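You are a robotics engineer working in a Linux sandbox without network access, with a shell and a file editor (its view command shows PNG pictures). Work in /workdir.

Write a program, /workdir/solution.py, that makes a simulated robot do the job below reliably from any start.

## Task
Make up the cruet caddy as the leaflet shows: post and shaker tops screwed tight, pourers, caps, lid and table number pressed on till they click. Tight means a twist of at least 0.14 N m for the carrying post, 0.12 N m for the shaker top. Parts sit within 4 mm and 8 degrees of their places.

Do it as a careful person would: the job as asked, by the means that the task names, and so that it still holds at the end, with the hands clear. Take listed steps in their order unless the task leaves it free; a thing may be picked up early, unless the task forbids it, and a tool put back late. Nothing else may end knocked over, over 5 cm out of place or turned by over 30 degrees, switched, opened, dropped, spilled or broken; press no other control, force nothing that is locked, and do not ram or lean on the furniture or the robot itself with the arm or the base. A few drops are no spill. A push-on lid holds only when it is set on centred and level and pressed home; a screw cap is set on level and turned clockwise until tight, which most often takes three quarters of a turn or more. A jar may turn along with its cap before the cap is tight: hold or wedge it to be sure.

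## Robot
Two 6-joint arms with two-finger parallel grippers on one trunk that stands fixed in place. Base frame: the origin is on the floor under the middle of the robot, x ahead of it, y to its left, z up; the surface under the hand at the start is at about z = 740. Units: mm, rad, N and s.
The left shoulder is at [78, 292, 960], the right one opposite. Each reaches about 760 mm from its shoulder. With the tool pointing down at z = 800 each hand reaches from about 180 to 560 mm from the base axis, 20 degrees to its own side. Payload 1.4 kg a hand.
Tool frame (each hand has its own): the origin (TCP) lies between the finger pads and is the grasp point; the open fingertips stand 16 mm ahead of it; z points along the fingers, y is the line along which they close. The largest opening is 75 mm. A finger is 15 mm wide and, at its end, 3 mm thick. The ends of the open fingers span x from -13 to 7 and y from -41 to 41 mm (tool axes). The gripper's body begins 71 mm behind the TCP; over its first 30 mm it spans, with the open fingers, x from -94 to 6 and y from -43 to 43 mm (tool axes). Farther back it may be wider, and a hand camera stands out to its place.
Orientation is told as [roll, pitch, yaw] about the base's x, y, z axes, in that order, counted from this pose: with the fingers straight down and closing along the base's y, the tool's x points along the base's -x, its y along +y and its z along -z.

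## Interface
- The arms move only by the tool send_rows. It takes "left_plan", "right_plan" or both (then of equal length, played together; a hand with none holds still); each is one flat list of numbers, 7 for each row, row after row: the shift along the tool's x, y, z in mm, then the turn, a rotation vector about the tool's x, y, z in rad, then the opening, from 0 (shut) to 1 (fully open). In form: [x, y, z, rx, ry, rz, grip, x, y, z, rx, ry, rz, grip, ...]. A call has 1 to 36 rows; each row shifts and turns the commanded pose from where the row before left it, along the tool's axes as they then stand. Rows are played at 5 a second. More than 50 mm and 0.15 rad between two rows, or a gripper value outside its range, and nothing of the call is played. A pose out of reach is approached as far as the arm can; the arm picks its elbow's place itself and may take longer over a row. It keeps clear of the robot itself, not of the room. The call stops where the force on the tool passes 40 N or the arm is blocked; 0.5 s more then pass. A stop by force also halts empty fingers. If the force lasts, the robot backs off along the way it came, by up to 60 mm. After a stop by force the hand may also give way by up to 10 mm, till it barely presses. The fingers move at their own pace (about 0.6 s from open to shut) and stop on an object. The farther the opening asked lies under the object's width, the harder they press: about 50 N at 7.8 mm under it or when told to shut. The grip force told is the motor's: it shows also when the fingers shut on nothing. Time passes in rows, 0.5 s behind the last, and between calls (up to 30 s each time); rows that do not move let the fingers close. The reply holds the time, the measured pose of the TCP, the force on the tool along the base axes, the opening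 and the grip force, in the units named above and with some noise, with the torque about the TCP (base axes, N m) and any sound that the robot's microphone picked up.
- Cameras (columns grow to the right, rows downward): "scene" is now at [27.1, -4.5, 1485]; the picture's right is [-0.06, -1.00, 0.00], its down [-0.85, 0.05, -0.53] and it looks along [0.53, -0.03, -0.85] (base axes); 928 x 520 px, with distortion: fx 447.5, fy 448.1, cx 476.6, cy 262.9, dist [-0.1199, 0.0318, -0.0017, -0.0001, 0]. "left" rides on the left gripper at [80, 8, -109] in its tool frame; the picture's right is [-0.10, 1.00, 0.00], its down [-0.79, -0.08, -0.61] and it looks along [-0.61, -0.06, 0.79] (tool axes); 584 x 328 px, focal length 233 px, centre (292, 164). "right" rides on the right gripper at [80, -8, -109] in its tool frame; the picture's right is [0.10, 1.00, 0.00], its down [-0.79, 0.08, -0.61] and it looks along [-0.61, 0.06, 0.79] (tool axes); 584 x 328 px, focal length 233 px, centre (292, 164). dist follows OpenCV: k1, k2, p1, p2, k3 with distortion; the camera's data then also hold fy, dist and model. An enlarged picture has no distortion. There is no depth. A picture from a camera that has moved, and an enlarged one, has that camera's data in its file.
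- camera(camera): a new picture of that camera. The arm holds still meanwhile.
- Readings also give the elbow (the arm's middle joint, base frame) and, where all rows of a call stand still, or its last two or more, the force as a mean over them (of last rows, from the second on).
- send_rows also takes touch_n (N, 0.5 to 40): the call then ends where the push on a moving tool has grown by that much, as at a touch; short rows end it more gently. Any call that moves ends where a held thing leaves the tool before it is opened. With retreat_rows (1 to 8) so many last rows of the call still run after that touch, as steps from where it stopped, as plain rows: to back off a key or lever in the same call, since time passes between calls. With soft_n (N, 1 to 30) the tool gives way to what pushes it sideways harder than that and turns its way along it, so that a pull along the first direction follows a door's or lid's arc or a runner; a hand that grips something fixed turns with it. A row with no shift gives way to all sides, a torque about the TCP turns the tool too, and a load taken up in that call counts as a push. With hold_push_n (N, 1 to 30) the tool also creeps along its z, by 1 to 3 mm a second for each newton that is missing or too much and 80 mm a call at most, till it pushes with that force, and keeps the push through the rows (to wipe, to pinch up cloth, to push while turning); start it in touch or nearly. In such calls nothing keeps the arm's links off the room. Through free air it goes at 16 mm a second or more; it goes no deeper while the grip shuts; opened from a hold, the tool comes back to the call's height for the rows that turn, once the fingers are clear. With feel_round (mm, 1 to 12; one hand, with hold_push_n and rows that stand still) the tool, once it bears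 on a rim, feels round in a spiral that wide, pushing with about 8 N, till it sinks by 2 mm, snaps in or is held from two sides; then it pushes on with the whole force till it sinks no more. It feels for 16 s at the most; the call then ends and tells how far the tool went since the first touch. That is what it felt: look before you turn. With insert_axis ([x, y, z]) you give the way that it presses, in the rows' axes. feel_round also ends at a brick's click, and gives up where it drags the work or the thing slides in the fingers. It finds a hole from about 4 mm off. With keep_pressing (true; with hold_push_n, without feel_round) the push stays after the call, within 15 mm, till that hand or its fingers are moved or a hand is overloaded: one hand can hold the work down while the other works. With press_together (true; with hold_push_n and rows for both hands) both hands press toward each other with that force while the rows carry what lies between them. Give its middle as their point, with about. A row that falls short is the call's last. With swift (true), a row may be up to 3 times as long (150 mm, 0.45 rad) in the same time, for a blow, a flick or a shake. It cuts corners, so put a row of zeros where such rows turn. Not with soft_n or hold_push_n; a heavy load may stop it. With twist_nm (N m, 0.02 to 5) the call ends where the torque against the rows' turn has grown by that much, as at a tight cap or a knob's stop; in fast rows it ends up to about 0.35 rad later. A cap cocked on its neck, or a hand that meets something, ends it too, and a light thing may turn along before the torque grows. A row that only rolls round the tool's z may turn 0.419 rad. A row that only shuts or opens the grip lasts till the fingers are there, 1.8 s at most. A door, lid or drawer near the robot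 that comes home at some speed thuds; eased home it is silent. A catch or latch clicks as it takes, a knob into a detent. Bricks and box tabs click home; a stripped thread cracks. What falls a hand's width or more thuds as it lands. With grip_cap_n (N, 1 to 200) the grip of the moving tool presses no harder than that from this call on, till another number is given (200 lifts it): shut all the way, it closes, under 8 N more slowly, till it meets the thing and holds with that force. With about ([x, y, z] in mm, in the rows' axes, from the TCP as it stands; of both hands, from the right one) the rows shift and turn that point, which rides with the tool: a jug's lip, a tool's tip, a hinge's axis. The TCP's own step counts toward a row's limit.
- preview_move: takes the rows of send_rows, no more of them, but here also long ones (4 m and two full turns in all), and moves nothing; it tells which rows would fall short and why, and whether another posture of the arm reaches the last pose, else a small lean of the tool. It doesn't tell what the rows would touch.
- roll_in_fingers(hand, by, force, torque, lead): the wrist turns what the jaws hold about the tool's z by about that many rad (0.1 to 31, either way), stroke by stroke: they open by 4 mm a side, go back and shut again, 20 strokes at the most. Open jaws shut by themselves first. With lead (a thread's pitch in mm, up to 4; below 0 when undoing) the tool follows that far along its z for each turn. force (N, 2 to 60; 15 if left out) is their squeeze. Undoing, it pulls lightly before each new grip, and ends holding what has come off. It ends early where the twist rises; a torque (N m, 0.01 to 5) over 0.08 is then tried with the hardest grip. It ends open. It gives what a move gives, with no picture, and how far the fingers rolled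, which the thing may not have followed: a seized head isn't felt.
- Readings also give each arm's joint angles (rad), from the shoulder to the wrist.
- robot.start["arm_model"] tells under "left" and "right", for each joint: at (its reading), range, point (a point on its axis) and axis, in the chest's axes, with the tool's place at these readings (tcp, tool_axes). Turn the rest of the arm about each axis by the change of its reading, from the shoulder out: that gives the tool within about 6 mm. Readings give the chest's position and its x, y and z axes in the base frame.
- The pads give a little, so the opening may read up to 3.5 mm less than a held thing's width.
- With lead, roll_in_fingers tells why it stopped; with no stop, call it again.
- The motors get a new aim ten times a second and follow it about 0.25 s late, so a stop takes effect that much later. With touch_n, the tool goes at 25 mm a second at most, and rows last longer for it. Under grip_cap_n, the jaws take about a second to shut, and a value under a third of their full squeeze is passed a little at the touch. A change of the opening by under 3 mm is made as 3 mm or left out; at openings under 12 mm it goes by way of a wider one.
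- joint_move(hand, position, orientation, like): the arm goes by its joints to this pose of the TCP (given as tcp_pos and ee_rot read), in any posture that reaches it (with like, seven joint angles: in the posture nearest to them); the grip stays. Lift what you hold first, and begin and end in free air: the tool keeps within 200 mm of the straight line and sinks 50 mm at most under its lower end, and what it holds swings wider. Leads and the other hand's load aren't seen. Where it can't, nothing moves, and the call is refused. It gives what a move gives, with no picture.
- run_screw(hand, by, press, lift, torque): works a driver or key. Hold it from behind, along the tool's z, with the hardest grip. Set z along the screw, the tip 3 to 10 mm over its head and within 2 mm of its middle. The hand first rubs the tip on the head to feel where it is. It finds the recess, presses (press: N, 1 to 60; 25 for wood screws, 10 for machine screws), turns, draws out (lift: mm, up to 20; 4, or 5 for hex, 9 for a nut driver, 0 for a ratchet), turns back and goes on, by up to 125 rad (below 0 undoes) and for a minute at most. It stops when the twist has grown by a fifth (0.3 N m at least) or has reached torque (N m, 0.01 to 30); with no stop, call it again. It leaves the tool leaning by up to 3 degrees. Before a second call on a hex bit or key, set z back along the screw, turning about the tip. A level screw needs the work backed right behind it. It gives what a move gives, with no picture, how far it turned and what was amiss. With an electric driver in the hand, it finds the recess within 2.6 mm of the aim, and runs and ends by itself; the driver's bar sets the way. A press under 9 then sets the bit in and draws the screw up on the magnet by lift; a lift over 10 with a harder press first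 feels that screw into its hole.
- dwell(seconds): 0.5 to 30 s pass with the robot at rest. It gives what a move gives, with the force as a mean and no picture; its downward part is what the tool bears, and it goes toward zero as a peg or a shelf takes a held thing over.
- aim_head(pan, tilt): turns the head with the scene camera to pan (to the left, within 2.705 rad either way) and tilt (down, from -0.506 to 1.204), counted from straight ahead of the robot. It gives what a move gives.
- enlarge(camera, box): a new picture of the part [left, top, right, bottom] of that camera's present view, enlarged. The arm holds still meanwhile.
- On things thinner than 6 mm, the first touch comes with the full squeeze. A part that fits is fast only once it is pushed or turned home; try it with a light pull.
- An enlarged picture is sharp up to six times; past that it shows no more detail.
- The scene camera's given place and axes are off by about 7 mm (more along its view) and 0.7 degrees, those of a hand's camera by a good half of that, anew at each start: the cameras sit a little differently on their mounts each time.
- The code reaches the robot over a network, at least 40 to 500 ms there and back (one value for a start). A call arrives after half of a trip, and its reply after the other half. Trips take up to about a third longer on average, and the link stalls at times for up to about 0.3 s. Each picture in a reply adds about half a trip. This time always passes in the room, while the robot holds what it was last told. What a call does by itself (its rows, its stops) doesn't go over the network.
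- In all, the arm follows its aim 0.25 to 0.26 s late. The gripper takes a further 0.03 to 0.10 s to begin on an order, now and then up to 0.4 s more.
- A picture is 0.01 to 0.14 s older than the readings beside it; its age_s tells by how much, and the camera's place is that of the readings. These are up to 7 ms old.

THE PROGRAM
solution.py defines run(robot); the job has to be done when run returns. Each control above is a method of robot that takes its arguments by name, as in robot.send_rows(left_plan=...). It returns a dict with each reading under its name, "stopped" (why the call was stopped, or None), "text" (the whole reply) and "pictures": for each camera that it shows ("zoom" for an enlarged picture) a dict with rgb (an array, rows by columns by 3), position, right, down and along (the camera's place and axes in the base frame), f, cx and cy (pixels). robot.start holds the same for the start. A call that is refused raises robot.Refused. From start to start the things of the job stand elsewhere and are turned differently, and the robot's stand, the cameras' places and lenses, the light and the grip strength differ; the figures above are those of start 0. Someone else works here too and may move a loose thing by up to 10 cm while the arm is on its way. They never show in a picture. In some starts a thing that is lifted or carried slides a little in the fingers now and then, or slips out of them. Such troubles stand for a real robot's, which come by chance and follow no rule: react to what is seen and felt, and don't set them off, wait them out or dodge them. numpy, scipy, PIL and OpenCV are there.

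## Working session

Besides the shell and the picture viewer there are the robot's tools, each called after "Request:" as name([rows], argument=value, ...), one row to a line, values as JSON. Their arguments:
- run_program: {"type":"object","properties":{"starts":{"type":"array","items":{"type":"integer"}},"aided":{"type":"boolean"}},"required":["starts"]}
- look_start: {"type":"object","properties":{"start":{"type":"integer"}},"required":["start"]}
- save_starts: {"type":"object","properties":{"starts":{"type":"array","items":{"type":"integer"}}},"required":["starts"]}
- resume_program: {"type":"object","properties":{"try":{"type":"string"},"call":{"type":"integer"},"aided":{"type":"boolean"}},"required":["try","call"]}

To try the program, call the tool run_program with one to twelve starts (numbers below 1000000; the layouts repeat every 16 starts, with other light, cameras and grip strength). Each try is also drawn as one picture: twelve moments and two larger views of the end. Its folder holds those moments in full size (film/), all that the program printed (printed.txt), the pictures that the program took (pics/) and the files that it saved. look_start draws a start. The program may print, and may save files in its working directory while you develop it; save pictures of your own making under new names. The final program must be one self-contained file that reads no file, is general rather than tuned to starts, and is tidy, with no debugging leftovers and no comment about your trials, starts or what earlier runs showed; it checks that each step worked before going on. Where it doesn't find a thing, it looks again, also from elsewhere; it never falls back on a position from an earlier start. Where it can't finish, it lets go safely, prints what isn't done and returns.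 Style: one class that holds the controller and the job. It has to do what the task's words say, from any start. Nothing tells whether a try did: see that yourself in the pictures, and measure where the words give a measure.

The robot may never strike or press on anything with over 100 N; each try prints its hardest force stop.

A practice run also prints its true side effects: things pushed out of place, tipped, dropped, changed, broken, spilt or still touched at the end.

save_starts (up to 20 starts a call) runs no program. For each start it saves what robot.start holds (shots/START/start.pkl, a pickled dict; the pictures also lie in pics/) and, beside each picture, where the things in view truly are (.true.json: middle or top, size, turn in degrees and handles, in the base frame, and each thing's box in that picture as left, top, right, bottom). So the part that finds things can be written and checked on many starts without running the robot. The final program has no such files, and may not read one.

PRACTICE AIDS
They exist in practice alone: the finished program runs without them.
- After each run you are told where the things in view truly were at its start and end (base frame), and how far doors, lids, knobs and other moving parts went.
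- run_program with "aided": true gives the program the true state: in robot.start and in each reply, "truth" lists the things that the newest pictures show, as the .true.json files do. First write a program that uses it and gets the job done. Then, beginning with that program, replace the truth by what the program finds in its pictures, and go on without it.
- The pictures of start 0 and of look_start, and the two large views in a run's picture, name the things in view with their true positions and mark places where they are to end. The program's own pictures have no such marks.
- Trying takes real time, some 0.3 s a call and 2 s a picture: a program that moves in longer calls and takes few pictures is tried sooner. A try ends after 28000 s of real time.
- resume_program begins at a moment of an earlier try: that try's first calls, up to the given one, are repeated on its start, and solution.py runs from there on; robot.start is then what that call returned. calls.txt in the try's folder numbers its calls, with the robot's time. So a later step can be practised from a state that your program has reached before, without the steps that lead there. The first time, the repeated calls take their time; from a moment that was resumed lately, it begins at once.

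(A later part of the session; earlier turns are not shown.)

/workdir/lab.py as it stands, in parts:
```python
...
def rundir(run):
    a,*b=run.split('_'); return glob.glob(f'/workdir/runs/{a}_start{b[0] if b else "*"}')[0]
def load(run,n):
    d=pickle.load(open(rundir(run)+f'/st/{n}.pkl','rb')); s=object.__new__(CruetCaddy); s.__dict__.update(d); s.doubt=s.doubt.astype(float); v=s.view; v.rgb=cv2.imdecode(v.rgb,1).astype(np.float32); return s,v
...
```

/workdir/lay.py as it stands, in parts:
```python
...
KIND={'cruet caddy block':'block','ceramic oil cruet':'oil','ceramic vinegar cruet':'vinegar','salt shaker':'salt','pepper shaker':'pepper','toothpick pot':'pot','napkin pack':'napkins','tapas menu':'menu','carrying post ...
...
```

```bash
cd /workdir; cat src/j_skills.py src/k_screw.py
```

```text
    # ---- Taking and setting down --------------------------------------------------------------

    def hover_near(self, hand, target, points):
        """A roomy pose with a free straight way to the target, from which the points are seen if possible."""
        ups, backs = np.array(list(product((0, 15, 30, 50, 75, 105, 140, 180), (0, 25, 50, 80)))).T
        hovers = shift(np.outer(ups, Z)) @ target @ shift(np.outer(backs, -Z))
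        gaps, need = self.room(hand, hovers), min(self.room(hand, target[None])[0] - 2, 4)
        blockers = [thing for thing in self.things.values() if thing.hand is None]
        seen = np.array([in_sight(self.hand_view(hand, hover), points, blockers).mean() for hover in hovers])
        costs = way_length(hovers, target) / 100 - 2 * seen + 4 * np.maximum(1 - gaps / 22, 0)
        for i in np.argsort(costs):
            if gaps[i] > 6 and self.room(hand, straight(hovers[i], target)).min() > need:
                return hovers[i]
        raise Setback(f"no free approach for the {hand} arm")

    def withdraw(self, hand):
        """Backs the hand away from what it has worked on."""
        tool = self.tool(hand)
        try:
            self.glide(hand, self.hover_near(hand, tool, carry(tool, [3 * FINGERTIP * Z])), 10.0)
        except Setback:
            self.edge_away(hand)

    def reach(self, hand, thing, grasp, opening, point=PINCH):
        """Brings the tool to a pose at a resting thing, by sight; stops short where the thing has moved."""
        arm, planned = self.arms[hand], thing.pose @ grasp
        target = lambda: thing.pose @ grasp
        self.park(OTHER[hand])
        arm.opening = min(opening, FULLY_OPEN)
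        marks = carry(thing.pose, thing.shape.rim + unit(thing.shape.rim - thing.shape.middle) * 3)
        self.travel(hand, self.hover_near(hand, planned, marks))
        self.see_landmarks(self.picture(hand), ("block", "stand"))
        for short, margin in ((12, 20), (0, 8)):
            if self.locate(self.close_up(hand, [thing], margin), thing) is False and not self.locate(
                    self.close_up("scene", [thing], margin), thing, (0,)):
                raise Setback(f"the {thing.name} is not where it was")
            if way_length(planned, target()) > 45:
                return False
            back = self.tool(hand)[:3, 3] - target()[:3, 3]
            self.glide(hand, shift(unit(back) * min(short, np.linalg.norm(back))) @ target(), 6.0 + short / 1.5)
        self.settle(hand, target(), point, 0.9)
        return True

    def grip(self, hand, thing):
        self.set_opening(hand, 0)
        if not self.has_hold(hand, thing):
            self.set_opening(hand, GRIPS[thing.kind][0] + 18)
            raise Setback(f"the fingers missed the {thing.name}")

    def attach(self, hand, thing):
        """Notes that the pads have centred the thing and hold it."""
        tool = self.tool(hand)
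        slopes = in_axes(tool).T @ (self.thing_slopes(thing) - lever(tool, thing.pose) @ self.tool_slopes(hand))
        held = inverse(tool) @ thing.pose
        pinch = shift(held[:3, 3] + held[:3, 2] * np.dot(PINCH - held[:3, 3], held[:3, 2]) if is_turned(thing)
                      else PINCH - held[:3, 1] * np.dot(PINCH - held[:3, 3], held[:3, 1]))
        across = unit(Y - held[:3, 2] * held[1, 2]) if is_turned(thing) else held[:3, 1] * np.sign(held[1, 1])
        centring = np.r_[-pinch[1, 3] * Y, np.cross(across, Y)]
        thing.hand, thing.base, thing.in_hand = hand, None, nudged(pinch, centring) @ inverse(pinch) @ held
        to_origin = lever(pinch, held)
        self.redefine(thing.name, to_origin @ np.diag([1, 0, 1, 0, 1, 0]) @ lever(held, pinch) @ slopes,
                      to_origin @ spread([0.7, 0.3, 0.7], [0.6, 1.2, 0.6]) @ to_origin.T)
        thing.pose, self.arms[hand].held = self.thing_pose(thing), thing

    def take(self, thing, move):
        """Picks a thing up and looks how it sits in the fingers."""
        hand = move.hand
        if self.reach(hand, thing, move.pick, GRIPS[thing.kind][0] + 18):
            self.handled.add(thing.name)
            self.grip(hand, thing)
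            self.attach(hand, thing)
            self.glide(hand, shift(26 * Z) @ self.tool(hand), 6.0)
            self.locate(self.close_up(hand, [thing]), thing)

    def let_go(self, hand, pose, noise, base=None):
        """Opens the fingers, notes the load at rest and backs away."""
        arm = self.arms[hand]
        thing, arm.held = arm.held, None
        self.ease(hand)
        self.set_opening(hand, GRIPS[thing.kind][0] + 10)
        self.put(thing.name, pose, noise, base)
        self.withdraw(hand)

    def put_down(self, thing, goal):
        """Sets the load down on the table."""
        hand = thing.hand
        above = lambda gap: shift(gap * Z) @ goal @ inverse(thing.in_hand)
        self.travel(hand, self.hover_near(hand, above(20), goal[None, :3, 3]))
        self.see_landmarks(self.picture(hand))
        self.locate(self.close_up(hand, [thing]), thing, (1, 4, 12))
        self.glide(hand, above(20))
        self.glide(hand, above(6), 6.0)
        self.lower(hand, above(-9), PINCH, 0)
        pose = shift((thing.pose[:3, 3] - goal[:3, 3]) * [1, 1, 0]) @ goal
        self.let_go(hand, pose, spread([2, 2, 0.1], [0.05, 0.05, 3]))

    # ---- Fitting ------------------------------------------------------------------------------

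    def look_at_fit(self, thing, base, sizes):
        """Corrects the poses of a load and of what it is to sit on, by the hand's camera and the head's."""
        self.see_landmarks(self.picture(thing.hand))
        seen = []
        for camera in (thing.hand, "scene"):
            view = self.close_up(camera, [thing] if base.name == "block" else [thing, base])
            seen.append(self.locate(view, base, (0, 3)))
            self.locate(view, thing, sizes if camera in SIDES else (0,))
        if False in seen and True not in seen:
            raise Setback(f"the {base.name} is not where it was")

    def insert(self, thing, goal):
        """Brings the load over its place and lowers it, trying round about till it goes in."""
        hand, seat = thing.hand, self.seats[thing.name]
        base = self.things[seat.base]
        place, foot = inverse(base.pose) @ goal, lambda: thing.in_hand[:3, 3]
        above = lambda gap: shift(gap * Z) @ base.pose @ place @ inverse(thing.in_hand)
        marks = carry(goal, sunflower(8, 25, 35) + (seat.entry + 3) * Z)
        self.travel(hand, self.hover_near(hand, above(seat.entry + 14), marks))
        self.look_at_fit(thing, base, (1, 4, 12))
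        self.glide(hand, above(seat.entry + 14))
        self.glide(hand, above(seat.entry + 5), 6.0)
        for along, across in PECKS:
            self.settle(hand, above(seat.entry + 5), foot(), 1.5)
            self.look_at_fit(thing, base, (0.5, 3))
            ray = unit((thing.pose[:3, 3] - self.whole_view(hand).pose[:3, 3]) * [1, 1, 0])
            aside = shift(along * ray + across * np.cross(Z, ray))
            self.settle(hand, aside @ above(seat.entry + 3.5), foot())
            left = self.lower(hand, aside @ above(-2), foot(), 5) - 2
            if left > seat.entry - 4:
                self.press(hand, foot(), 6)
                left = -step_between(thing.pose, base.pose @ place)[2]
            if left < seat.entry - 4:
                return
            self.ease(hand)
            self.glide(hand, shift((seat.entry + 5 - left) * Z) @ self.tool(hand), 4.0)
            self.jostle(self.things["block"], BLOCK_SLIDE)
        raise Setback(f"the {thing.name} does not go in")

    def set_in_place(self, thing, goal):
        """Puts the load in its place, and presses it home if the grip can."""
        hand, seat, clicks = thing.hand, self.seats[thing.name], self.clicks
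        place = inverse(self.things[seat.base].pose) @ goal
        self.insert(thing, goal)
        if thing.kind in PRESSES and self.clicks == clicks:
            self.press(hand, thing.in_hand[:3, 3], PRESSES[thing.kind][0])
        seat.turned, seat.fast = 0.0, self.clicks > clicks if thing.kind in PRESSES else thing.kind not in THREADS
        self.jostle(self.things["block"], BLOCK_SLIDE)
        self.let_go(hand, self.things[seat.base].pose @ place, spread([0.8, 0.8, 1.0], 1.5), seat.base)

    def inspect(self, thing):
        """Checks by sight that a part sits in its place; if not, it is a loose part again."""
        self.see_landmarks(self.picture(self.hand))
        seen = [self.locate(self.close_up(camera, [thing], 15), thing, (0, 4, 12)) for camera in (self.hand, "scene")]
        off = inverse(self.seat_pose(thing.name, self.things)) @ thing.pose
        low = -THREADS.get(thing.kind, (0, 0))[1] - 4
        if False in seen and True not in seen:
            self.forget(thing)
        elif np.hypot(*off[:2, 3]) > 5 or not low < off[2, 3] < 5 or angle_between(off[:3, 2], Z) > 10 * DEG:
            thing.base = None
        if not self.is_seated(thing.name):
            raise Setback(f"the {thing.name} does not sit in its place")

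    def press_home(self, thing, gripped):
        """Presses a part that sits loose till it clicks: with the fingertips, or gripped anew."""
        clicks = self.clicks
        if gripped:
            grasps, costs = standing_grasps(thing.kind)
            points, opening = np.tile(PINCH, (len(grasps), 1)), GRIPS[thing.kind][0] + 12
        else:
            grasps, points, costs = pressing_poses(thing.kind)
            opening = PRESSES[thing.kind][2]
        hand, index, spin = self.best_contact(thing, grasps, costs, opening)
        if not self.reach(hand, thing, shift((0 if gripped else 4) * Z) @ spin @ grasps[index], opening, points[index]):
            raise Setback(f"the {thing.name} has moved")
        if gripped:
            self.grip(hand, thing)
        else:
            self.lower(hand, shift(-8 * Z) @ thing.pose @ spin @ grasps[index], points[index], 3)
        if self.clicks == clicks:
            self.press(hand, points[index], 32)
        self.seats[thing.name].fast = self.clicks > clicks
        self.ease(hand)
        self.set_opening(hand, opening)
        self.jostle(self.things["block"], BLOCK_SLIDE)
        self.withdraw(hand)

    # ---- Screwing -----------------------------------------------------------------------------

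    def circle(self, thing, arc, start, end):
        return levelled(thing.pose) @ turn(Z, np.linspace(start, end, int(abs(end - start) / 0.06) + 2)) @ arc.grasp

    def arc_angle(self, thing, arc):
        """Where on its arc the hand is."""
        spin = inverse(levelled(thing.pose)) @ self.tool(arc.hand) @ inverse(arc.grasp)
        middle = (arc.start + arc.end) / 2
        return middle + wrapped(heading(spin[:3, 0]) - middle)

    def twist(self, thing, arc, end, force, torque, pace):
        """Turns the gripped part clockwise to an angle of the arc; tells whether the torque stopped it first."""
        hand, seat, (pitch, length) = arc.hand, self.seats[thing.name], THREADS[thing.kind]
        start = self.arc_angle(thing, arc)
        self.bear(hand, self.arms[hand].reading, PINCH, force)
        way = self.circle(thing, arc, start, end)
        way = shift((self.tool(hand)[2, 3] - way[0, 2, 3]) * Z) @ way
        stopped = self.follow(hand, way, pace, force, twist_nm=torque)["stopped"]
        before, seat.turned = seat.turned, seat.turned + start - self.arc_angle(thing, arc)
        sunk = np.minimum(np.array([before, seat.turned]) * pitch / (2 * np.pi), length)
        thing.pose = shift((sunk[0] - sunk[1]) * Z) @ thing.pose
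        return "torque" in str(stopped)

    def screw_push(self, thing, late):
        """The push for a stroke, so many rad after the thread should have ended. It wedges a shaker in its hole."""
        if thing.kind == "post" or late < -2:
            return -12.0 * Z
        inward = unit((self.things["block"].pose[:3, 3] - thing.pose[:3, 3]) * [1, 1, 0])
        return -16 * Z + 5 * inward if late < 5 else -20 * Z + 8 * inward

    def screw(self, thing):
        """Turns a part that sits on its thread clockwise, stroke by stroke, till it is tight."""
        seat, (pitch, length), arc = self.seats[thing.name], THREADS[thing.kind], self.best_arc(thing)
        hand, opening, whole = arc.hand, GRIPS[thing.kind][0] + 10, 2 * np.pi * length / pitch
        if not self.reach(hand, thing, turn(Z, arc.start) @ arc.grasp, opening):
            raise Setback(f"the {thing.name} has moved")
        limit, tight = max(seat.turned, whole) + 4 * np.pi, False
        while True:
            self.grip(hand, thing)
            force = self.screw_push(thing, seat.turned + (arc.start - arc.end) / 2 - whole)
            if self.twist(thing, arc, arc.end, force, 0.2, 14.0) and self.arc_angle(thing, arc) > arc.end + 0.2:
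                end = max(self.arc_angle(thing, arc) - 0.6, arc.end)
                tight = self.twist(thing, arc, end, force, 0.3 if thing.kind == "post" else 0.2, 5.0)
            self.ease(hand)
            self.set_opening(hand, opening)
            self.jostle(self.things["block"], BLOCK_SLIDE)
            self.jostle(thing, spread(0.4, 0.3))
            if tight or seat.turned > limit:
                break
            self.follow(hand, self.circle(thing, arc, self.arc_angle(thing, arc), arc.start), 24.0)
            self.see_landmarks(self.picture(hand))
            self.locate(self.close_up(hand, [thing], 15), thing, (0, 3))
            self.settle(hand, self.circle(thing, arc, arc.start, arc.end)[0], PINCH, 0.9)
        self.withdraw(hand)
        self.jostle(thing, spread([0, 0, 1.0], 0))
        if tight and seat.turned < 0.8 * whole:
            self.inspect(thing)
            tight = (inverse(self.seat_pose(thing.name, self.things)) @ thing.pose)[2, 3] < -0.7 * length
        seat.fast = tight
```

```bash
cd /workdir; cat src/l_survey.py src/m_job.py src/z_run.py
```

```text
    # ---- Searching ----------------------------------------------------------------------------

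    def missing(self, names=KINDS):
        return [name for name in names if name not in self.things]

    def forget(self, thing):
        for part in self.stack_on(thing):
            del self.things[part.name]

    def has_room(self, thing):
        """Whether a thing could be there, or would stand in another."""
        balls = shape_balls(thing.shape)
        others = [other for other in self.things.values() if other.name != thing.name and other.hand is None]
        return gap_to(others, carry(thing.pose, balls[:, :3])[None], balls[:, 3])[0] > -8

    def detect(self, view, name, spots, cell):
        """Looks for a thing on the table round the spots, and notes it if it is found."""
        kind, blockers, best = KINDS[name], self.blockers(view), Record(worth=0.5 if name.startswith("pourer") else 0.58)
        size = 3 + SHAPES[kind].radius / 20
        noise = spread([size, size, 0.1], [0.05, 0.05, 6])
        upset = name in self.handled and len(SHAPES[kind].cones) > 0
        for lying in (True,) if kind == "pourer" else (True, False) if upset or kind == "cap" else (False,):
            model = Record(name=name, kind=kind, shape=SHAPES[kind], pose=resting(kind, lying))
            for pose in candidates(view, model, spots, cell, blockers):
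                found = self.sight(view, self.put(name, pose, noise))
                del self.things[name]
                if found and found.seen >= 20 and self.has_room(found):
                    found.worth, found.start = likeness(view, found, blockers), pose
                    best = found if found.worth > best.worth else best
        if hasattr(best, "start"):
            self.put(name, best.start, noise)
            self.accept(view, best)

    def scan(self, view, spots, cell):
        """Looks in a view for all that is missing; the post is in its stand at first, the menu in its holder."""
        seen = tones_at(view, (spots[:, None] + sunflower(12, 0, cell / 2)).reshape(-1, 3), self.blockers(view))
        if len(seen) < 12:
            return
        view.table = np.median(seen, axis=0)
        for name in self.missing():
            partner, place = PARTNERS.get(name, (None, None))
            if partner in self.things and not self.handled & {name, partner}:
                thing = self.put(name, self.things[partner].pose @ shift(place), spread([0.8, 0.8, 0.3], 0.7), partner)
                if name == "holder":
                    thing.base, self.things[partner].base = None, name
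                self.locate(view, thing, (0,))
            elif not partner or self.handled & {name, partner}:
                self.detect(view, name, spots, cell)

    def scan_table(self):
        view = self.overview(3, 340)
        self.scan(view, table_grid(100), 100)
        return view

    def search(self, view, wanted):
        """Looks for the wanted things with the hands' cameras, first where the head's view shows least."""
        things, points = list(self.things.values()), table_grid(25)
        reach = np.min([np.linalg.norm((points - arm_base(side))[:, :2], axis=1) for side in SIDES.values()], 0)
        points = points[(reach < 740) & (gap_to(things, points[:, None] + 8 * Z, 0.0) > 3)
                        & (np.abs(points[:, 1] - np.mean(self.span)) < np.ptp(self.span) / 2 + 120)
                        & in_sight(view, points, [thing for thing in things if thing.name == "leaflet"])]
        needs = np.where(in_sight(view, points + 8 * Z, self.blockers(view)), 0.1, 1.0)
        neighbours = np.linalg.norm(points[:, None] - points, axis=-1) < 110
        for _ in range(24):
            if not self.missing(wanted):
                break
            middle = (neighbours @ needs).argmax()
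            near, best = np.flatnonzero(neighbours[middle]), Record(worth=0.0)
            for hand in SIDES:
                for tool in self.viewpoints(hand, points[middle], (110, 330), 35)[:25]:
                    seen = near[in_sight(self.hand_view(hand, tool), points[near] + 8 * Z, things)]
                    if needs[seen].sum() > best.worth:
                        best = Record(worth=needs[seen].sum(), hand=hand, tool=tool, seen=seen)
            needs[near] *= 0.6
            if best.worth:
                self.park(OTHER[best.hand])
                self.travel(best.hand, best.tool)
                self.see_landmarks(self.picture(best.hand), ("block", "stand", "menu", "napkins", "oil", "vinegar"))
                spots = points[best.seen]
                self.scan(self.picture(best.hand, np.concatenate([spots - 20 * X, spots + 60 * Z]), 3.0),
                          np.unique(np.round(spots / 50), axis=0) * [50, 50, 0] + TABLE * Z, 55)
                needs[best.seen] *= 0.1

    def survey(self):
        """Clears the head's view, finds the things and gets to know the arms."""
        for hand, side in SIDES.items():
            self.follow(hand, swing(side, self.tool(hand), parked_tool(side)), 40.0)
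        self.call("aim_head", pan=0.0, tilt=0.92)
        self.cameras["scene"] = self.picture("scene")
        view = self.scan_table()
        if self.missing():
            view = self.scan_table()
        across = [thing.pose[1, 3] for thing in self.things.values()] or [0.0]
        self.span = min(across), max(across)
        self.floor = TABLE + min(max([0] + [SHAPES[KINDS[name]].height for name in self.missing()]), 150)
        self.search(view, ["block"])
        if "block" in self.things:
            for hand in SIDES:
                self.calibrate(hand)
            self.search(view, KINDS)
        self.floor = TABLE

    def take_stock(self, wanted):
        """With the hands parked, checks where the loose things are, and looks for any that are gone."""
        for hand in SIDES:
            self.park(hand)
        view, gone = self.overview(2, 90), []
        for thing in list(self.things.values()):
            if thing.name not in self.things or thing.hand or thing.name in SEATS and self.is_seated(thing.name):
                continue
            found = self.sight(view, thing)
            if found and found.support > 0.6 and found.surprise < 12 and thing.name not in wanted:
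                continue
            sizes = (1, 4, 12, 40) if thing.name == "block" else (1, 4, 12)
            if self.locate(self.close_up("scene", [thing], 40), thing, sizes) is False and thing.name != "block":
                gone += self.stack_on(thing)
                self.forget(thing)
        if gone or self.missing(wanted):
            self.search(self.scan_table(), wanted)
        for thing in gone:
            if thing.name not in self.things:
                self.put(thing.name, thing.pose, spread([5, 5, 0.1], [0.05, 0.05, 5]), thing.base)

    # ---- The job ------------------------------------------------------------------------------

    def bring(self, name):
        """Takes a part to its place, by way of the table where it has to change hands or grasps."""
        for _ in range(10):
            if name not in self.things or not self.things[name].hand:
                self.take_stock([name])
            if name not in self.things:
                raise Setback(f"the {name} is not to be found")
            thing, move = self.things[name], self.best_move(name, self.things)
            if move.cost == np.inf:
                raise Setback(f"no hand can bring the {name} to its place")
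            if not thing.hand:
                self.take(thing, move)
            elif move.final:
                return self.set_in_place(thing, move.goal)
            else:
                self.put_down(thing, move.goal)
        raise Setback(f"the {name} did not get to its place")

    def free_hands(self):
        """Sets down whatever is held, opens the fingers and parks both hands."""
        for hand, arm in self.arms.items():
            thing = arm.held
            self.ease(hand)
            if thing:
                move = self.best_stopover(thing, self.holds(thing, self.things), self.things, self.things)
                self.put_down(thing, move.goal if move.cost < np.inf else thing.rest)
            self.set_opening(hand, arm.width + 10 * (arm.opening < arm.width))
            self.park(hand)

    def mount(self, name):
        """Does all for one part, trying again after a setback."""
        seat = self.seats[name]
        for attempt in range(8):
            try:
                if not self.is_seated(name):
                    self.bring(name)
                elif not seat.fast and KINDS[name] in THREADS:
                    self.screw(self.things[name])
                elif not seat.fast:
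                    self.press_home(self.things[name], gripped=attempt % 2 == 0)
                self.inspect(self.things[name])
                seat.done = seat.fast
            except (Setback, self.robot.Refused) as setback:
                print(f"{name}: {setback}")
                self.recover()
            if seat.done:
                return

    def recover(self):
        for _ in range(3):
            try:
                return self.free_hands()
            except (Setback, self.robot.Refused) as setback:
                print(setback)

    def make_up(self):
        self.survey()
        for step in STEPS if "block" in self.things else ():
            for name in self.arrange(step):
                base = self.seats[name].base
                if base == "block" or self.seats[base].done:
                    self.mount(name)
        self.recover()
        undone = [name for name, seat in self.seats.items() if not seat.done]
        print("Not done: " + ", ".join(undone) if undone else "The caddy is made up.")


def run(robot):
    CruetCaddy(robot).make_up()
```

```bash
cd /workdir; cat lg.sh; ./lg.sh 037_21 | cut -c1-170 | sed -n 1,210p
```

```text
# lg.sh RUN_START [PART]: log of a try, or of one part
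f=$(ls -d /workdir/runs/${1%_*}_start${1#*_})/log.txt
if [ -n "$2" ]; then awk -v p="== $2" 'index($0,"== ")==1{on=(index($0,p)==1)} on' "$f"; else cat "$f"; fi | if [ -n "$FITS" ]; then cat; else grep -v '^\.'; fi | sed 's/^  //' | cut -c1-140
#13 scan scene: found most missing []
== post #38 clock 100 real 93
#44 move post cost 0.9 right final from[479.8 -326.5] tilt 30
#51 grip w26.9
#53 move post cost 0.2 right final 
#75 lowered left 0.3 F[2.0, 1.9, 9.8] off[-0.3 1.5 -1.7] 0deg tilt 31
#81 inspected off[-0.2 0.2 0.1] 0deg true-est[-0.5 4.1 -0.2] tilt 0
#81 arc left 170deg tilt 20
#93 twist 0.2 f12 to 170  M0.03 F[-5.1, 1.8, 17.0]
#103 twist 0.2 f12 to 340  M0.07 F[2.4, -1.9, 18.7]
#113 twist 0.2 f12 to 509  M0.09 F[1.1, -1.1, 18.9]
#122 twist 0.2 f12 to 679  M0.02 F[1.9, -1.4, 18.9]
#132 twist 0.2 f12 to 849  M0.07 F[-4.3, 2.2, 16.3]
#143 twist 0.2 f12 to 1019  M0.06 F[-4.0, 1.8, 16.1]
#152 twist 0.2 f12 to 1189  M0.04 F[-3.1, 1.9, 17.0]
#160 twist 0.2 f12 to 1359  M0.04 F[1.8, -2.0, 19.2]
#173 twist 0.2 f12 to 1431 TIGHT M-0.17 F[-6.8, 3.4, 0.4]
#176 twist 0.3 f12 to 1449 TIGHT M0.02 F[-0.1, 0.1, 3.5]
#182 inspected off[-0.  0.1 -3.9] 0deg true-est[-0.8 4.1 -0.2] tilt 0
== number #183 clock 362 real 219
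#190 move number cost 3.3 right final from[316.3 -426. ] tilt 40
#197 grip w31.0
#199 move number cost 1.6 right final 
#224 lowered left 0.8 F[-1.7, -0.5, 10.8] off[-0.2 1.9 -1.2] 1deg tilt 41
#225 heard snap
#226 pressed 20: peak 11.2 went[-0.3 -0.4 0.4]
#232 inspected off[-0.1 0.3 0.1] 0deg true-est[-1.  3.9 -0.2] tilt 0
== napkins #233 clock 423 real 256
#240 move napkins cost 5.1 right stop [310.  8.4] from[528.2 -123.3] tilt 15
#247 grip w20.4
#249 move napkins cost 4.9 right stop [310.  8.4] 
#260 lowered left 7.1 F[1.4, 1.2, 9.2]  tilt 18
#270 move napkins cost 0.8 left final from[307.4  9.4] tilt 0
#279 grip w20.4
#281 move napkins cost 0.7 left final 
#303 lowered left 16.3 F[-0.8, 0.8, 3.7] off[1. -0. 14.3] 0deg tilt 1
#305 pressed 6: peak 7.7 went[0.3 0.3 0.9]
#324 lowered left 15.1 F[1.5, 1.7, 9.4] off[1.1 -0.2 13.1] 0deg tilt 1
#330 s MOVED napkins [12.4 -6.6 10.5 -13.4 -9.4  0.9]
#330 inspected off[7.3 12.5 10.2] 16deg true-est[-6.5 4.5 -0.2] tilt 13
#330 RECOVER the napkins does not sit in its place
#341 move napkins cost 1.6 left final from[540.1 106.3] tilt 44
#349 grip w20.5
#351 move napkins cost 0.2 left final 
#372 lowered left 19.2 F[-8.7, 2.4, 5.1] off[0.8 0.4 17.2] 0deg tilt 30
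#374 pressed 6: peak 6.8 went[-0.1 -1.1 1.5]
#391 lowered left 19.2 F[3.2, 0.1, 8.1] off[1.  0.2 17.2] 1deg tilt 31
#393 pressed 6: peak 10.3 went[0.2 -0.3 1.4]
#420 lowered left 1.6 F[3.3, 1.8, 10.0] off[2.3 -0.7 -0.4] 0deg tilt 31
#426 inspected off[1.9 0.6 -0.6] 0deg true-est[-0.9 4.9 -0.1] tilt 0
== menu #427 clock 657 real 398
#434 move menu cost 4.5 right final from[644.5 -73.7] tilt 75
#441 grip w3.1
#443 move menu cost 0.6 right final 
#469 lowered left 0.7 F[-4.3, -2.4, 5.3] off[-1.7 0.6 -1.3] 1deg tilt 76
#475 inspected off[-0.1 0.1 0.5] 0deg true-est[0.2 4.8 -1.1] tilt 0
== oil #476 clock 717 real 433
#483 s MOVED holder [4. -1.2 0. -0.3 -0.7 -7.5]
#484 move oil cost 2.3 left final from[499.5 225.7] tilt 48
#492 grip w48.0
#494 move oil cost 0.4 left final 
#511 lowered left 17.9 F[-7.2, 2.6, 11.3] off[0.3 0.7 15.9] 1deg tilt 48
#515 pressed 6: peak 3.7 went[-3.8 2.2 -3.3]
#521 inspected off[0.1 0.1 0.3] 0deg true-est[-0.5 4.4 -0.5] tilt 0
== vinegar #522 clock 777 real 469
#529 move vinegar cost 1.2 left final from[219.3 352.7] tilt 15
#538 grip w48.0
#540 move vinegar cost 0.5 left final 
#568 lowered left 2.8 F[1.1, -0.8, 5.1] off[-1.1 0.  0.8] 0deg tilt 15
#574 inspected off[0.6 3.1 0.7] 1deg true-est[0.5 5.4 -0.8] tilt 0
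== pourer 2 #575 clock 845 real 510
#583 move pourer 2 cost 11.6 right stop [335.7 -202.8] from[438.5 -129.4] tilt 30
#592 grip w21.5
#594 move pourer 2 cost 11.2 right stop [361.3 -135.2] 
#603 lowered left 8.3 F[-5.4, -3.9, 11.3]  tilt 30
#612 move pourer 2 cost 5.0 right final from[362. -136.2] tilt 10
#620 grip w21.2
#622 move pourer 2 cost 4.9 right final 
#645 lowered left 5.2 F[-1.6, -1.9, 3.8] off[-0.6 4.  3.2] 1deg tilt 83
#649 pressed 16: peak 17.0 went[0.2 -0.6 1.2]
#655 inspected off[-0.3 0.2 1.5] 2deg true-est[-1.4 3.9 -0.4] tilt 0
#672 lowered left 7.6 F[3.2, -1.9, 8.1]  tilt 9
#674 heard snap
#675 pressed 32: peak 9.5 went[0.7 1.5 0.4]
#681 inspected off[0.8 1.3 -0.1] 1deg true-est[-0.5 3.7 0.2] tilt 0
== pourer 1 #682 clock 998 real 597
#688 move pourer 1 cost 6.6 left final from[309.9 -110.6] tilt 0
#700 grip w21.4
#702 move pourer 1 cost 6.0 left final 
#719 lowered left 14.3 F[0.2, 0.7, 5.3] off[-0.1 0.9 12.3] 2deg tilt 93
#722 pressed 6: peak 9.8 went[-0.6 1.2 -3.4]
#743 lowered left 4.9 F[-0.7, 1.0, 5.5] off[-0.8 1.2 2.9] 1deg tilt 92
#747 pressed 16: peak 18.4 went[0.5 1.2 1.2]
#753 inspected off[-0.2 0.1 1.4] 1deg true-est[0.7 4.2 -0.3] tilt 0
#768 lowered left 8.5 F[-1.6, -2.0, 5.0]  tilt 10
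#771 heard snap
#772 pressed 32: peak 18.1 went[0.8 -0.9 1.1]
#778 inspected off[-0.2 -0.5 1.4] 1deg true-est[0.2 3.9 -1.1] tilt 0
== cap 1 #779 clock 1135 real 668
#785 move cap 1 cost 15.4 left final from[631.8 27.4] tilt 53
#788 l MOVED cap 1 [ 5.7  15.8  0.  -0.  -0. -176.2]
#794 s MOVED cap 1 [-5.9 -15.8 -0.  -0.  -0. 177.6]
#794 move cap 1 cost 14.5 left final from[631.6 27.4] tilt 53
#797 l MOVED cap 1 [ 5.5  15.8  0.  -0.  -0. -177.5]
#803 move cap 1 cost 8.2 right final from[637.6 42.8] tilt 53
#806 r MOVED cap 1 [-5.8 -15.8  0.   0.   0. -178.7]
#812 move cap 1 cost 14.3 left final from[631.8 27.4] tilt 53
#819 grip w19.3
#821 l NOT SEEN cap 1 n139 sup 0.24 sur 3
#821 move cap 1 cost 1.9 left final 
#824 l NOT SEEN cap 1 n135 sup 0.33 sur 2
#829 l NOT SEEN cap 1 n123 sup 0.35 sur 4
#845 lowered left 5.3 F[-0.1, -1.3, 4.8] off[2.1 0.7 3.3] 2deg tilt 38
#848 pressed 8: peak 12.2 went[-1.  1.8 -1.8]
#854 inspected off[-0.6 0.1 -0.1] 1deg true-est[0.9 5.2 -0.9] tilt 0
#874 lowered left 7.8 F[1.6, 4.0, 7.5]  tilt 22
#879 heard snap
#880 pressed 32: peak 24.1 went[-0.5 -0.4 1.1]
#886 inspected off[-0.9 0.1 -0.1] 1deg true-est[0.8 3.8 -2. ] tilt 0
== cap 2 #887 clock 1298 real 755
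#893 move cap 2 cost 2.7 left final from[288.7 115.7] tilt 20
#902 grip w13.3
#904 move cap 2 cost 1.3 left final 
#928 lowered left 3.7 F[-2.7, 0.5, 5.1] off[2.7 -3.2 1.7] 2deg tilt 73
#930 pressed 8: peak 9.8 went[0.7 -0.4 1. ]
#936 inspected off[0. -0.3 0.6] 0deg true-est[-0.8 3.2 -0.4] tilt 0
#948 lowered left 7.9 F[4.5, -1.8, 10.4]  tilt 12
#954 heard snap
#955 pressed 32: peak 27.7 went[-0.  0.8 0.2]
#961 inspected off[0.2 -0.7 0.5] 0deg true-est[-0.4 3.4 -1. ] tilt 0
== pot #962 clock 1392 real 809
#968 move pot cost 3.4 left final from[634.1 346.6] tilt 40
#976 grip w30.6
#978 move pot cost 3.4 left final 
#1001 lowered left 2.2 F[-5.4, 1.7, 12.6] off[-0.7 0.2 0.2] 0deg tilt 41
#1007 inspected off[0.2 0.4 0.8] 1deg true-est[0.4 3.1 -0.8] tilt 0
== salt #1008 clock 1452 real 846
#1014 move salt cost 1.9 left final from[312.9 462.7] tilt 30
#1023 grip w34.8
#1025 move salt cost 1.9 left final 
#1052 lowered left 1.7 F[-5.2, 2.4, 13.6] off[0.2 -0.3 -0.3] 0deg tilt 29
#1058 inspected off[-0.6 0.3 0.8] 1deg true-est[0.2 3. -1. ] tilt 0
== pepper #1059 clock 1513 real 882
#1065 move pepper cost 1.2 left final from[419.3 250. ] tilt 15
#1073 grip w34.6
#1075 move pepper cost 1.1 left final 
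#1101 lowered left 0.5 F[-3.9, 3.8, 4.3] off[-1.4 0.1 -1.5] 0deg tilt 15
#1107 inspected off[0.1 1.5 -0.8] 1deg true-est[0.9 3.6 0.6] tilt 0
== top 1 #1108 clock 1575 real 922
#1115 move top 1 cost 3.2 left final from[644.5 186.9] tilt 40
#1127 grip w34.2
#1129 move top 1 cost 1.3 left final 
#1152 lowered left 1.8 F[-2.4, 1.5, 7.4] off[-0.3 0.9 -0.3] 1deg tilt 41
#1158 inspected off[-0.2 0.5 -0.3] 2deg true-est[0.1 5.8 -0.5] tilt 0
#1158 arc left 145deg tilt 40
#1167 twist 0.2 f12 to 144  M0.0 F[1.2, 1.8, 17.2]
#1177 twist 0.2 f12 to 289  M0.06 F[-2.9, 0.8, 16.1]
#1187 twist 0.2 f12 to 434  M0.08 F[-2.6, 2.3, 18.2]
#1197 twist 0.2 f12 to 578  M0.09 F[-2.5, 1.6, 16.9]
#1206 twist 0.2 f17 to 624 TIGHT M-0.01 F[-3.0, 2.9, 5.9]
#1208 twist 0.2 f17 to 655  M0.34 F[-6.0, -4.7, 22.0]
#1219 twist 0.2 f17 to 671 TIGHT M0.0 F[-4.6, 4.8, 2.9]
#1221 twist 0.2 f17 to 703  M0.2 F[-4.8, -6.4, 24.0]
#1231 twist 0.2 f17 to 708 TIGHT M0.0 F[-5.6, 4.8, 4.3]
#1233 twist 0.2 f17 to 741  M0.2 F[-8.0, -6.8, 26.2]
#1247 twist 0.2 f17 to 763 TIGHT M0.03 F[-3.8, 3.6, 6.5]
#1249 twist 0.2 f17 to 795  M0.3 F[-6.7, -6.3, 25.3]
#1260 twist 0.2 f17 to 800 TIGHT M-0.07 F[-4.5, 3.2, 4.7]
#1262 twist 0.2 f17 to 832  M0.41 F[-6.3, -6.9, 23.4]
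#1273 twist 0.2 f17 to 842 TIGHT M-0.01 F[-4.1, 3.2, 2.5]
#1275 twist 0.2 f17 to 874  M0.39 F[-7.2, -6.3, 24.9]
#1289 twist 0.2 f17 to 881 TIGHT M0.02 F[-3.3, 3.2, 1.8]
#1291 twist 0.2 f17 to 913  M0.39 F[-4.3, -6.9, 22.7]
#1301 twist 0.2 f17 to 919 TIGHT M-0.01 F[-4.4, 4.0, 4.2]
#1303 twist 0.2 f17 to 951  M0.35 F[-6.0, -6.4, 22.6]
#1314 twist 0.2 f22 to 952 TIGHT M0.04 F[-4.9, 0.0, 8.8]
#1316 STOP stopped in row 3 (left hand): the force on the tool passed its limit at 40 N (the readings are from after the stop); the commande
#1317 twist 0.2 f22 to 951  M-0.08 F[0.8, -6.3, 14.4]
#1330 twist 0.2 f22 to 955 TIGHT M0.04 F[-4.3, 2.5, 6.9]
#1332 twist 0.2 f22 to 979  M0.99 F[1.9, -5.0, 15.3]
#1337 l NOT SEEN top 1 n211 sup 0.40 sur 4
#1341 grip w53.0
#1341 RECOVER the fingers missed the top 1
#1347 arc right 160deg tilt 40
#1350 r NOT SEEN top 1 n148 sup 0.34 sur 3
#1351 s NOT SEEN top 1 n189 sup 0.37 sur 12
#1351 RECOVER the top 1 is not where it was
#1356 arc right 160deg tilt 40
#1359 r NOT SEEN top 1 n138 sup 0.38 sur 4
#1360 s NOT SEEN top 1 n183 sup 0.40 sur 13
#1360 RECOVER the top 1 is not where it was
#1365 arc right 160deg tilt 40
#1368 r NOT SEEN top 1 n147 sup 0.35 sur 3
#1369 s NOT SEEN top 1 n195 sup 0.38 sur 12
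#1369 RECOVER the top 1 is not where it was
#1374 arc right 160deg tilt 40
#1377 r NOT SEEN top 1 n151 sup 0.35 sur 2
#1378 s NOT SEEN top 1 n192 sup 0.41 sur 12
#1378 RECOVER the top 1 is not where it was
#1383 arc right 160deg tilt 40
#1386 r NOT SEEN top 1 n149 sup 0.35 sur 3
#1387 s NOT SEEN top 1 n188 sup 0.42 sur 12
#1387 RECOVER the top 1 is not where it was
#1392 arc right 160deg tilt 40
#1395 r NOT SEEN top 1 n145 sup 0.33 sur 2
#1396 s NOT SEEN top 1 n192 sup 0.36 sur 12
#1396 RECOVER the top 1 is not where it was
FAILED top 1
== top 2 #1402 clock 2119 real 1302
#1407 move top 2 cost 2.4 left final from[548.4 494.4] tilt 15
```

```bash
cd /workdir; ./lg.sh 037_21 'top 2' | cut -c1-150; ./lg.sh 037_20 'top' | cut -c1-150; cat > tmp/t.py <<'E'
from lab import *
for run,lo,hi in (('037_21',1150,1480),):
  for n in sorted(int(f[:-4]) for f in os.listdir(rundir(run)+'/st')):
    if lo<n<hi:
        d=pickle.load(open(rundir(run)+f'/st/{n}.pkl','rb'))
        if d['view'].camera!='scene' and d['view'].f<240: continue
        print(n,[(x['name'][:14],x['centre'],x.get('turn'),x['tilt']) for x in d['truth'] or [] if KIND.get(x['name']) in('top','pepper')])
E
./py tmp/t.py | cut -c1-260 | head -40
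```

```text
== top 2 #1402 clock 2119 real 1302
#1407 move top 2 cost 2.4 left final from[548.4 494.4] tilt 15
#1417 grip w33.4
#1419 move top 2 cost 1.4 left final 
#1442 lowered left 0.3 F[-2.7, -1.8, 8.8] off[-3.  0.3 -1.7] 1deg tilt 16
#1448 inspected off[-0.3 1. -0. ] 0deg true-est[0.4 3.4 -0.8] tilt 0
#1448 arc left 150deg tilt 48
#1458 twist 0.2 f12 to 150  M0.02 F[-3.0, -0.2, 13.6]
#1468 twist 0.2 f12 to 300  M0.03 F[-3.1, -0.1, 15.7]
#1477 twist 0.2 f12 to 450  M0.11 F[-3.7, 0.8, 15.6]
#1487 twist 0.2 f12 to 600  M0.01 F[-2.7, 0.2, 14.7]
#1496 twist 0.2 f17 to 727 TIGHT M0.0 F[-0.7, 3.0, 3.7]
#1499 twist 0.2 f17 to 746 TIGHT M-0.02 F[3.4, 2.1, 4.3]
#1505 inspected off[0.1 1.3 -6.7] 0deg true-est[-0.4 2.9 -0.2] tilt 0
== top 1 #1180 clock 1389 real 845
#1186 move top 1 cost 3.8 left final from[683. 239.] tilt 40
#1193 grip w33.9
#1195 move top 1 cost 1.4 left final 
#1220 lowered left 0.5 F[-6.1, 1.5, 9.6] off[-1.6 3.2 -1.6] 1deg tilt 41
#1226 inspected off[-0.4 0.1 0.3] 1deg true-est[6.9 10.5 -0.6] tilt 0
#1226 arc left 155deg tilt 40
#1238 twist 0.2 f12 to 155  M0.06 F[-2.7, -1.8, 11.2]
#1247 twist 0.2 f12 to 310  M0.09 F[-1.9, -1.6, 14.0]
#1256 twist 0.2 f12 to 465  M0.06 F[-3.0, 0.2, 13.9]
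#1264 twist 0.2 f12 to 620  M0.07 F[-3.4, -0.4, 15.3]
#1275 twist 0.2 f17 to 740 TIGHT M-0.02 F[-0.9, -0.3, 3.4]
#1277 twist 0.2 f17 to 771  M0.46 F[-5.3, -8.9, 25.3]
#1288 twist 0.2 f17 to 774 TIGHT M0.06 F[-5.2, 1.3, 2.8]
#1290 twist 0.2 f17 to 806  M0.33 F[-4.6, -7.0, 24.3]
#1304 twist 0.2 f17 to 810 TIGHT M0.01 F[-4.7, 0.6, 3.8]
#1306 twist 0.2 f17 to 842  M0.27 F[-5.1, -7.7, 24.3]
#1320 twist 0.2 f17 to 848 TIGHT M0.01 F[-4.1, 2.2, 3.0]
#1322 twist 0.2 f17 to 881  M0.23 F[-5.3, -8.1, 25.3]
#1334 twist 0.2 f17 to 888 TIGHT M0.04 F[-5.0, 3.4, 4.1]
#1336 twist 0.2 f17 to 920  M0.3 F[-6.0, -7.4, 24.0]
#1348 twist 0.2 f17 to 926 TIGHT M0.01 F[-4.6, 2.2, 4.5]
#1351 twist 0.2 f17 to 946 TIGHT M0.04 F[-4.9, 1.6, 5.8]
#1357 inspected off[-0.7 0.9 -6.5] 2deg true-est[5.7 10.3 0.3] tilt 0
== top 2 #1358 clock 1671 real 1053
#1364 move top 2 cost 1.5 left final from[514.6 326.8] tilt 0
#1372 grip w33.6
#1374 move top 2 cost 1.3 left final 
#1399 lowered left 0.1 F[-4.1, -0.1, 10.2] off[-0.  0.5 -1.9] 0deg tilt 1
#1405 inspected off[0.1 1.2 0.7] 1deg true-est[5.9 10.3 -1.1] tilt 0
#1405 arc left 165deg tilt 48
#1415 twist 0.2 f12 to 165  M0.05 F[-2.8, -0.3, 12.4]
#1427 twist 0.2 f12 to 330  M0.01 F[-3.4, -0.3, 13.4]
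#1438 twist 0.2 f12 to 496  M0.04 F[2.3, 0.6, 16.6]
#1447 twist 0.2 f12 to 661  M0.04 F[-2.1, -1.6, 14.6]
#1460 twist 0.2 f17 to 751 TIGHT M0.05 F[-3.9, 1.5, 6.0]
#1463 twist 0.2 f17 to 753 TIGHT M0.11 F[-11.1, 3.2, 15.9]
#1469 inspected off[-0.1 -0.5 -5.6] 0deg true-est[5.9 9. -0.7] tilt 0
1157 [('pepper shaker', [411.0, -13.0, 783.0], None, 0), ('shaker top', [411.0, -13.0, 817.0], None, 0), ('shaker top', [545.0, 498.0, 749.0], None, 0)]
1158 [('pepper shaker', [411.0, -13.0, 783.0], None, 0), ('shaker top', [411.0, -13.0, 817.0], None, 0), ('shaker top', [545.0, 498.0, 749.0], None, 0)]
1161 [('pepper shaker', [411.0, -13.0, 783.0], None, 0), ('shaker top', [411.0, -13.0, 817.0], None, 0), ('shaker top', [545.0, 498.0, 749.0], None, 0)]
1163 [('pepper shaker', [411.0, -13.0, 783.0], None, 0), ('shaker top', [411.0, -13.0, 817.0], None, 0), ('shaker top', [545.0, 498.0, 749.0], None, 0)]
1172 [('pepper shaker', [412.0, -14.0, 783.0], None, 0), ('shaker top', [412.0, -14.0, 816.0], None, 0), ('shaker top', [545.0, 498.0, 749.0], None, 0)]
1182 [('pepper shaker', [412.0, -14.0, 783.0], None, 0), ('shaker top', [412.0, -14.0, 815.0], None, 0), ('shaker top', [545.0, 498.0, 749.0], None, 0)]
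1192 [('pepper shaker', [413.0, -15.0, 783.0], None, 0), ('shaker top', [413.0, -15.0, 814.0], None, 0), ('shaker top', [545.0, 498.0, 749.0], None, 0)]
1202 [('pepper shaker', [412.0, -15.0, 783.0], None, 0), ('shaker top', [412.0, -15.0, 813.0], None, 0), ('shaker top', [545.0, 498.0, 749.0], None, 0)]
1213 [('pepper shaker', [413.0, -13.0, 783.0], None, 0), ('shaker top', [413.0, -13.0, 812.0], None, 0), ('shaker top', [545.0, 498.0, 749.0], None, 0)]
1226 [('pepper shaker', [411.0, -14.0, 783.0], None, 0), ('shaker top', [411.0, -14.0, 812.0], None, 0), ('shaker top', [545.0, 498.0, 749.0], None, 0)]
1238 [('pepper shaker', [411.0, -12.0, 783.0], None, 0), ('shaker top', [411.0, -12.0, 812.0], None, 0), ('shaker top', [545.0, 498.0, 749.0], None, 0)]
1254 [('pepper shaker', [413.0, -12.0, 783.0], None, 2), ('shaker top', [412.0, -11.0, 812.0], None, 2), ('shaker top', [545.0, 498.0, 749.0], None, 0)]
1267 [('pepper shaker', [411.0, -12.0, 783.0], None, 0), ('shaker top', [411.0, -12.0, 811.0], None, 0), ('shaker top', [545.0, 498.0, 749.0], None, 0)]
1280 [('pepper shaker', [411.0, -12.0, 783.0], None, 0), ('shaker top', [411.0, -12.0, 811.0], None, 0), ('shaker top', [545.0, 498.0, 749.0], None, 0)]
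1296 [('pepper shaker', [411.0, -12.0, 783.0], None, 0), ('shaker top', [411.0, -12.0, 811.0], None, 0), ('shaker top', [545.0, 498.0, 749.0], None, 0)]
1308 [('pepper shaker', [412.0, -12.0, 783.0], None, 0), ('shaker top', [412.0, -12.0, 811.0], None, 0), ('shaker top', [545.0, 498.0, 749.0], None, 0)]
1322 [('pepper shaker', [412.0, -14.0, 783.0], None, 0), ('shaker top', [412.0, -14.0, 811.0], None, 0), ('shaker top', [545.0, 498.0, 749.0], None, 0)]
1337 [('pepper shaker', [419.0, -5.0, 788.0], None, 26), ('shaker top', [427.0, 4.0, 814.0], None, 26), ('shaker top', [545.0, 498.0, 749.0], None, 0)]
1350 [('pepper shaker', [424.0, -2.0, 786.0], None, 62), ('shaker top', [443.0, 15.0, 799.0], None, 62), ('shaker top', [545.0, 498.0, 749.0], None, 0)]
1351 [('pepper shaker', [424.0, -2.0, 786.0], None, 62), ('shaker top', [443.0, 15.0, 799.0], None, 62), ('shaker top', [545.0, 498.0, 749.0], None, 0)]
1359 [('pepper shaker', [424.0, -2.0, 786.0], None, 62), ('shaker top', [443.0, 15.0, 799.0], None, 62), ('shaker top', [545.0, 498.0, 749.0], None, 0)]
1360 [('pepper shaker', [424.0, -2.0, 786.0], None, 62), ('shaker top', [443.0, 15.0, 799.0], None, 62), ('shaker top', [545.0, 498.0, 749.0], None, 0)]
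1368 [('pepper shaker', [424.0, -2.0, 786.0], None, 62), ('shaker top', [443.0, 15.0, 799.0], None, 62), ('shaker top', [545.0, 498.0, 749.0], None, 0)]
1369 [('pepper shaker', [424.0, -2.0, 786.0], None, 62), ('shaker top', [443.0, 15.0, 799.0], None, 62), ('shaker top', [545.0, 498.0, 749.0], None, 0)]
1377 [('pepper shaker', [424.0, -2.0, 786.0], None, 62), ('shaker top', [443.0, 15.0, 799.0], None, 62), ('shaker top', [545.0, 498.0, 749.0], None, 0)]
1378 [('pepper shaker', [424.0, -2.0, 786.0], None, 62), ('shaker top', [443.0, 15.0, 799.0], None, 62), ('shaker top', [545.0, 498.0, 749.0], None, 0)]
1386 [('pepper shaker', [424.0, -2.0, 786.0], None, 62), ('shaker top', [443.0, 15.0, 799.0], None, 62), ('shaker top', [545.0, 498.0, 749.0], None, 0)]
1387 [('pepper shaker', [424.0, -2.0, 786.0], None, 62), ('shaker top', [443.0, 15.0, 799.0], None, 62), ('shaker top', [545.0, 498.0, 749.0], None, 0)]
1395 [('pepper shaker', [424.0, -2.0, 786.0], None, 62), ('shaker top', [443.0, 15.0, 799.0], None, 62), ('shaker top', [545.0, 498.0, 749.0], None, 0)]
1396 [('pepper shaker', [424.0, -2.0, 786.0], None, 62), ('shaker top', [443.0, 15.0, 799.0], None, 62), ('shaker top', [545.0, 498.0, 749.0], None, 0)]
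1406 [('pepper shaker', [424.0, -2.0, 786.0], None, 62), ('shaker top', [443.0, 15.0, 799.0], None, 62), ('shaker top', [545.0, 498.0, 749.0], None, 0)]
1407 [('pepper shaker', [424.0, -2.0, 786.0], None, 62), ('shaker top', [443.0, 15.0, 799.0], None, 62), ('shaker top', [545.0, 498.0, 749.0], None, 0)]
1410 [('pepper shaker', [424.0, -2.0, 786.0], None, 62), ('shaker top', [443.0, 15.0, 799.0], None, 62), ('shaker top', [545.0, 498.0, 749.0], None, 0)]
1412 [('pepper shaker', [424.0, -2.0, 786.0], None, 62), ('shaker top', [443.0, 15.0, 799.0], None, 62), ('shaker top', [545.0, 498.0, 749.0], None, 0)]
1419 [('pepper shaker', [424.0, -2.0, 786.0], None, 62), ('shaker top', [443.0, 15.0, 799.0], None, 62), ('shaker top', [544.0, 498.0, 774.0], None, 0)]
1423 [('pepper shaker', [424.0, -2.0, 786.0], None, 62), ('shaker top', [443.0, 15.0, 799.0], None, 62), ('shaker top', [415.0, 131.0, 862.0], None, 1)]
1424 [('pepper shaker', [424.0, -2.0, 786.0], None, 62), ('shaker top', [443.0, 15.0, 799.0], None, 62), ('shaker top', [415.0, 131.0, 862.0], None, 1)]
1428 [('pepper shaker', [424.0, -2.0, 786.0], None, 62), ('shaker top', [443.0, 15.0, 799.0], None, 62), ('shaker top', [416.0, 137.0, 830.0], None, 1)]
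1429 [('pepper shaker', [424.0, -2.0, 786.0], None, 62), ('shaker top', [443.0, 15.0, 799.0], None, 62), ('shaker top', [416.0, 137.0, 830.0], None, 1)]
1447 [('pepper shaker', [424.0, -2.0, 786.0], None, 62), ('shaker top', [443.0, 15.0, 799.0], None, 62), ('shaker top', [416.0, 139.0, 817.0], None, 0)]
```

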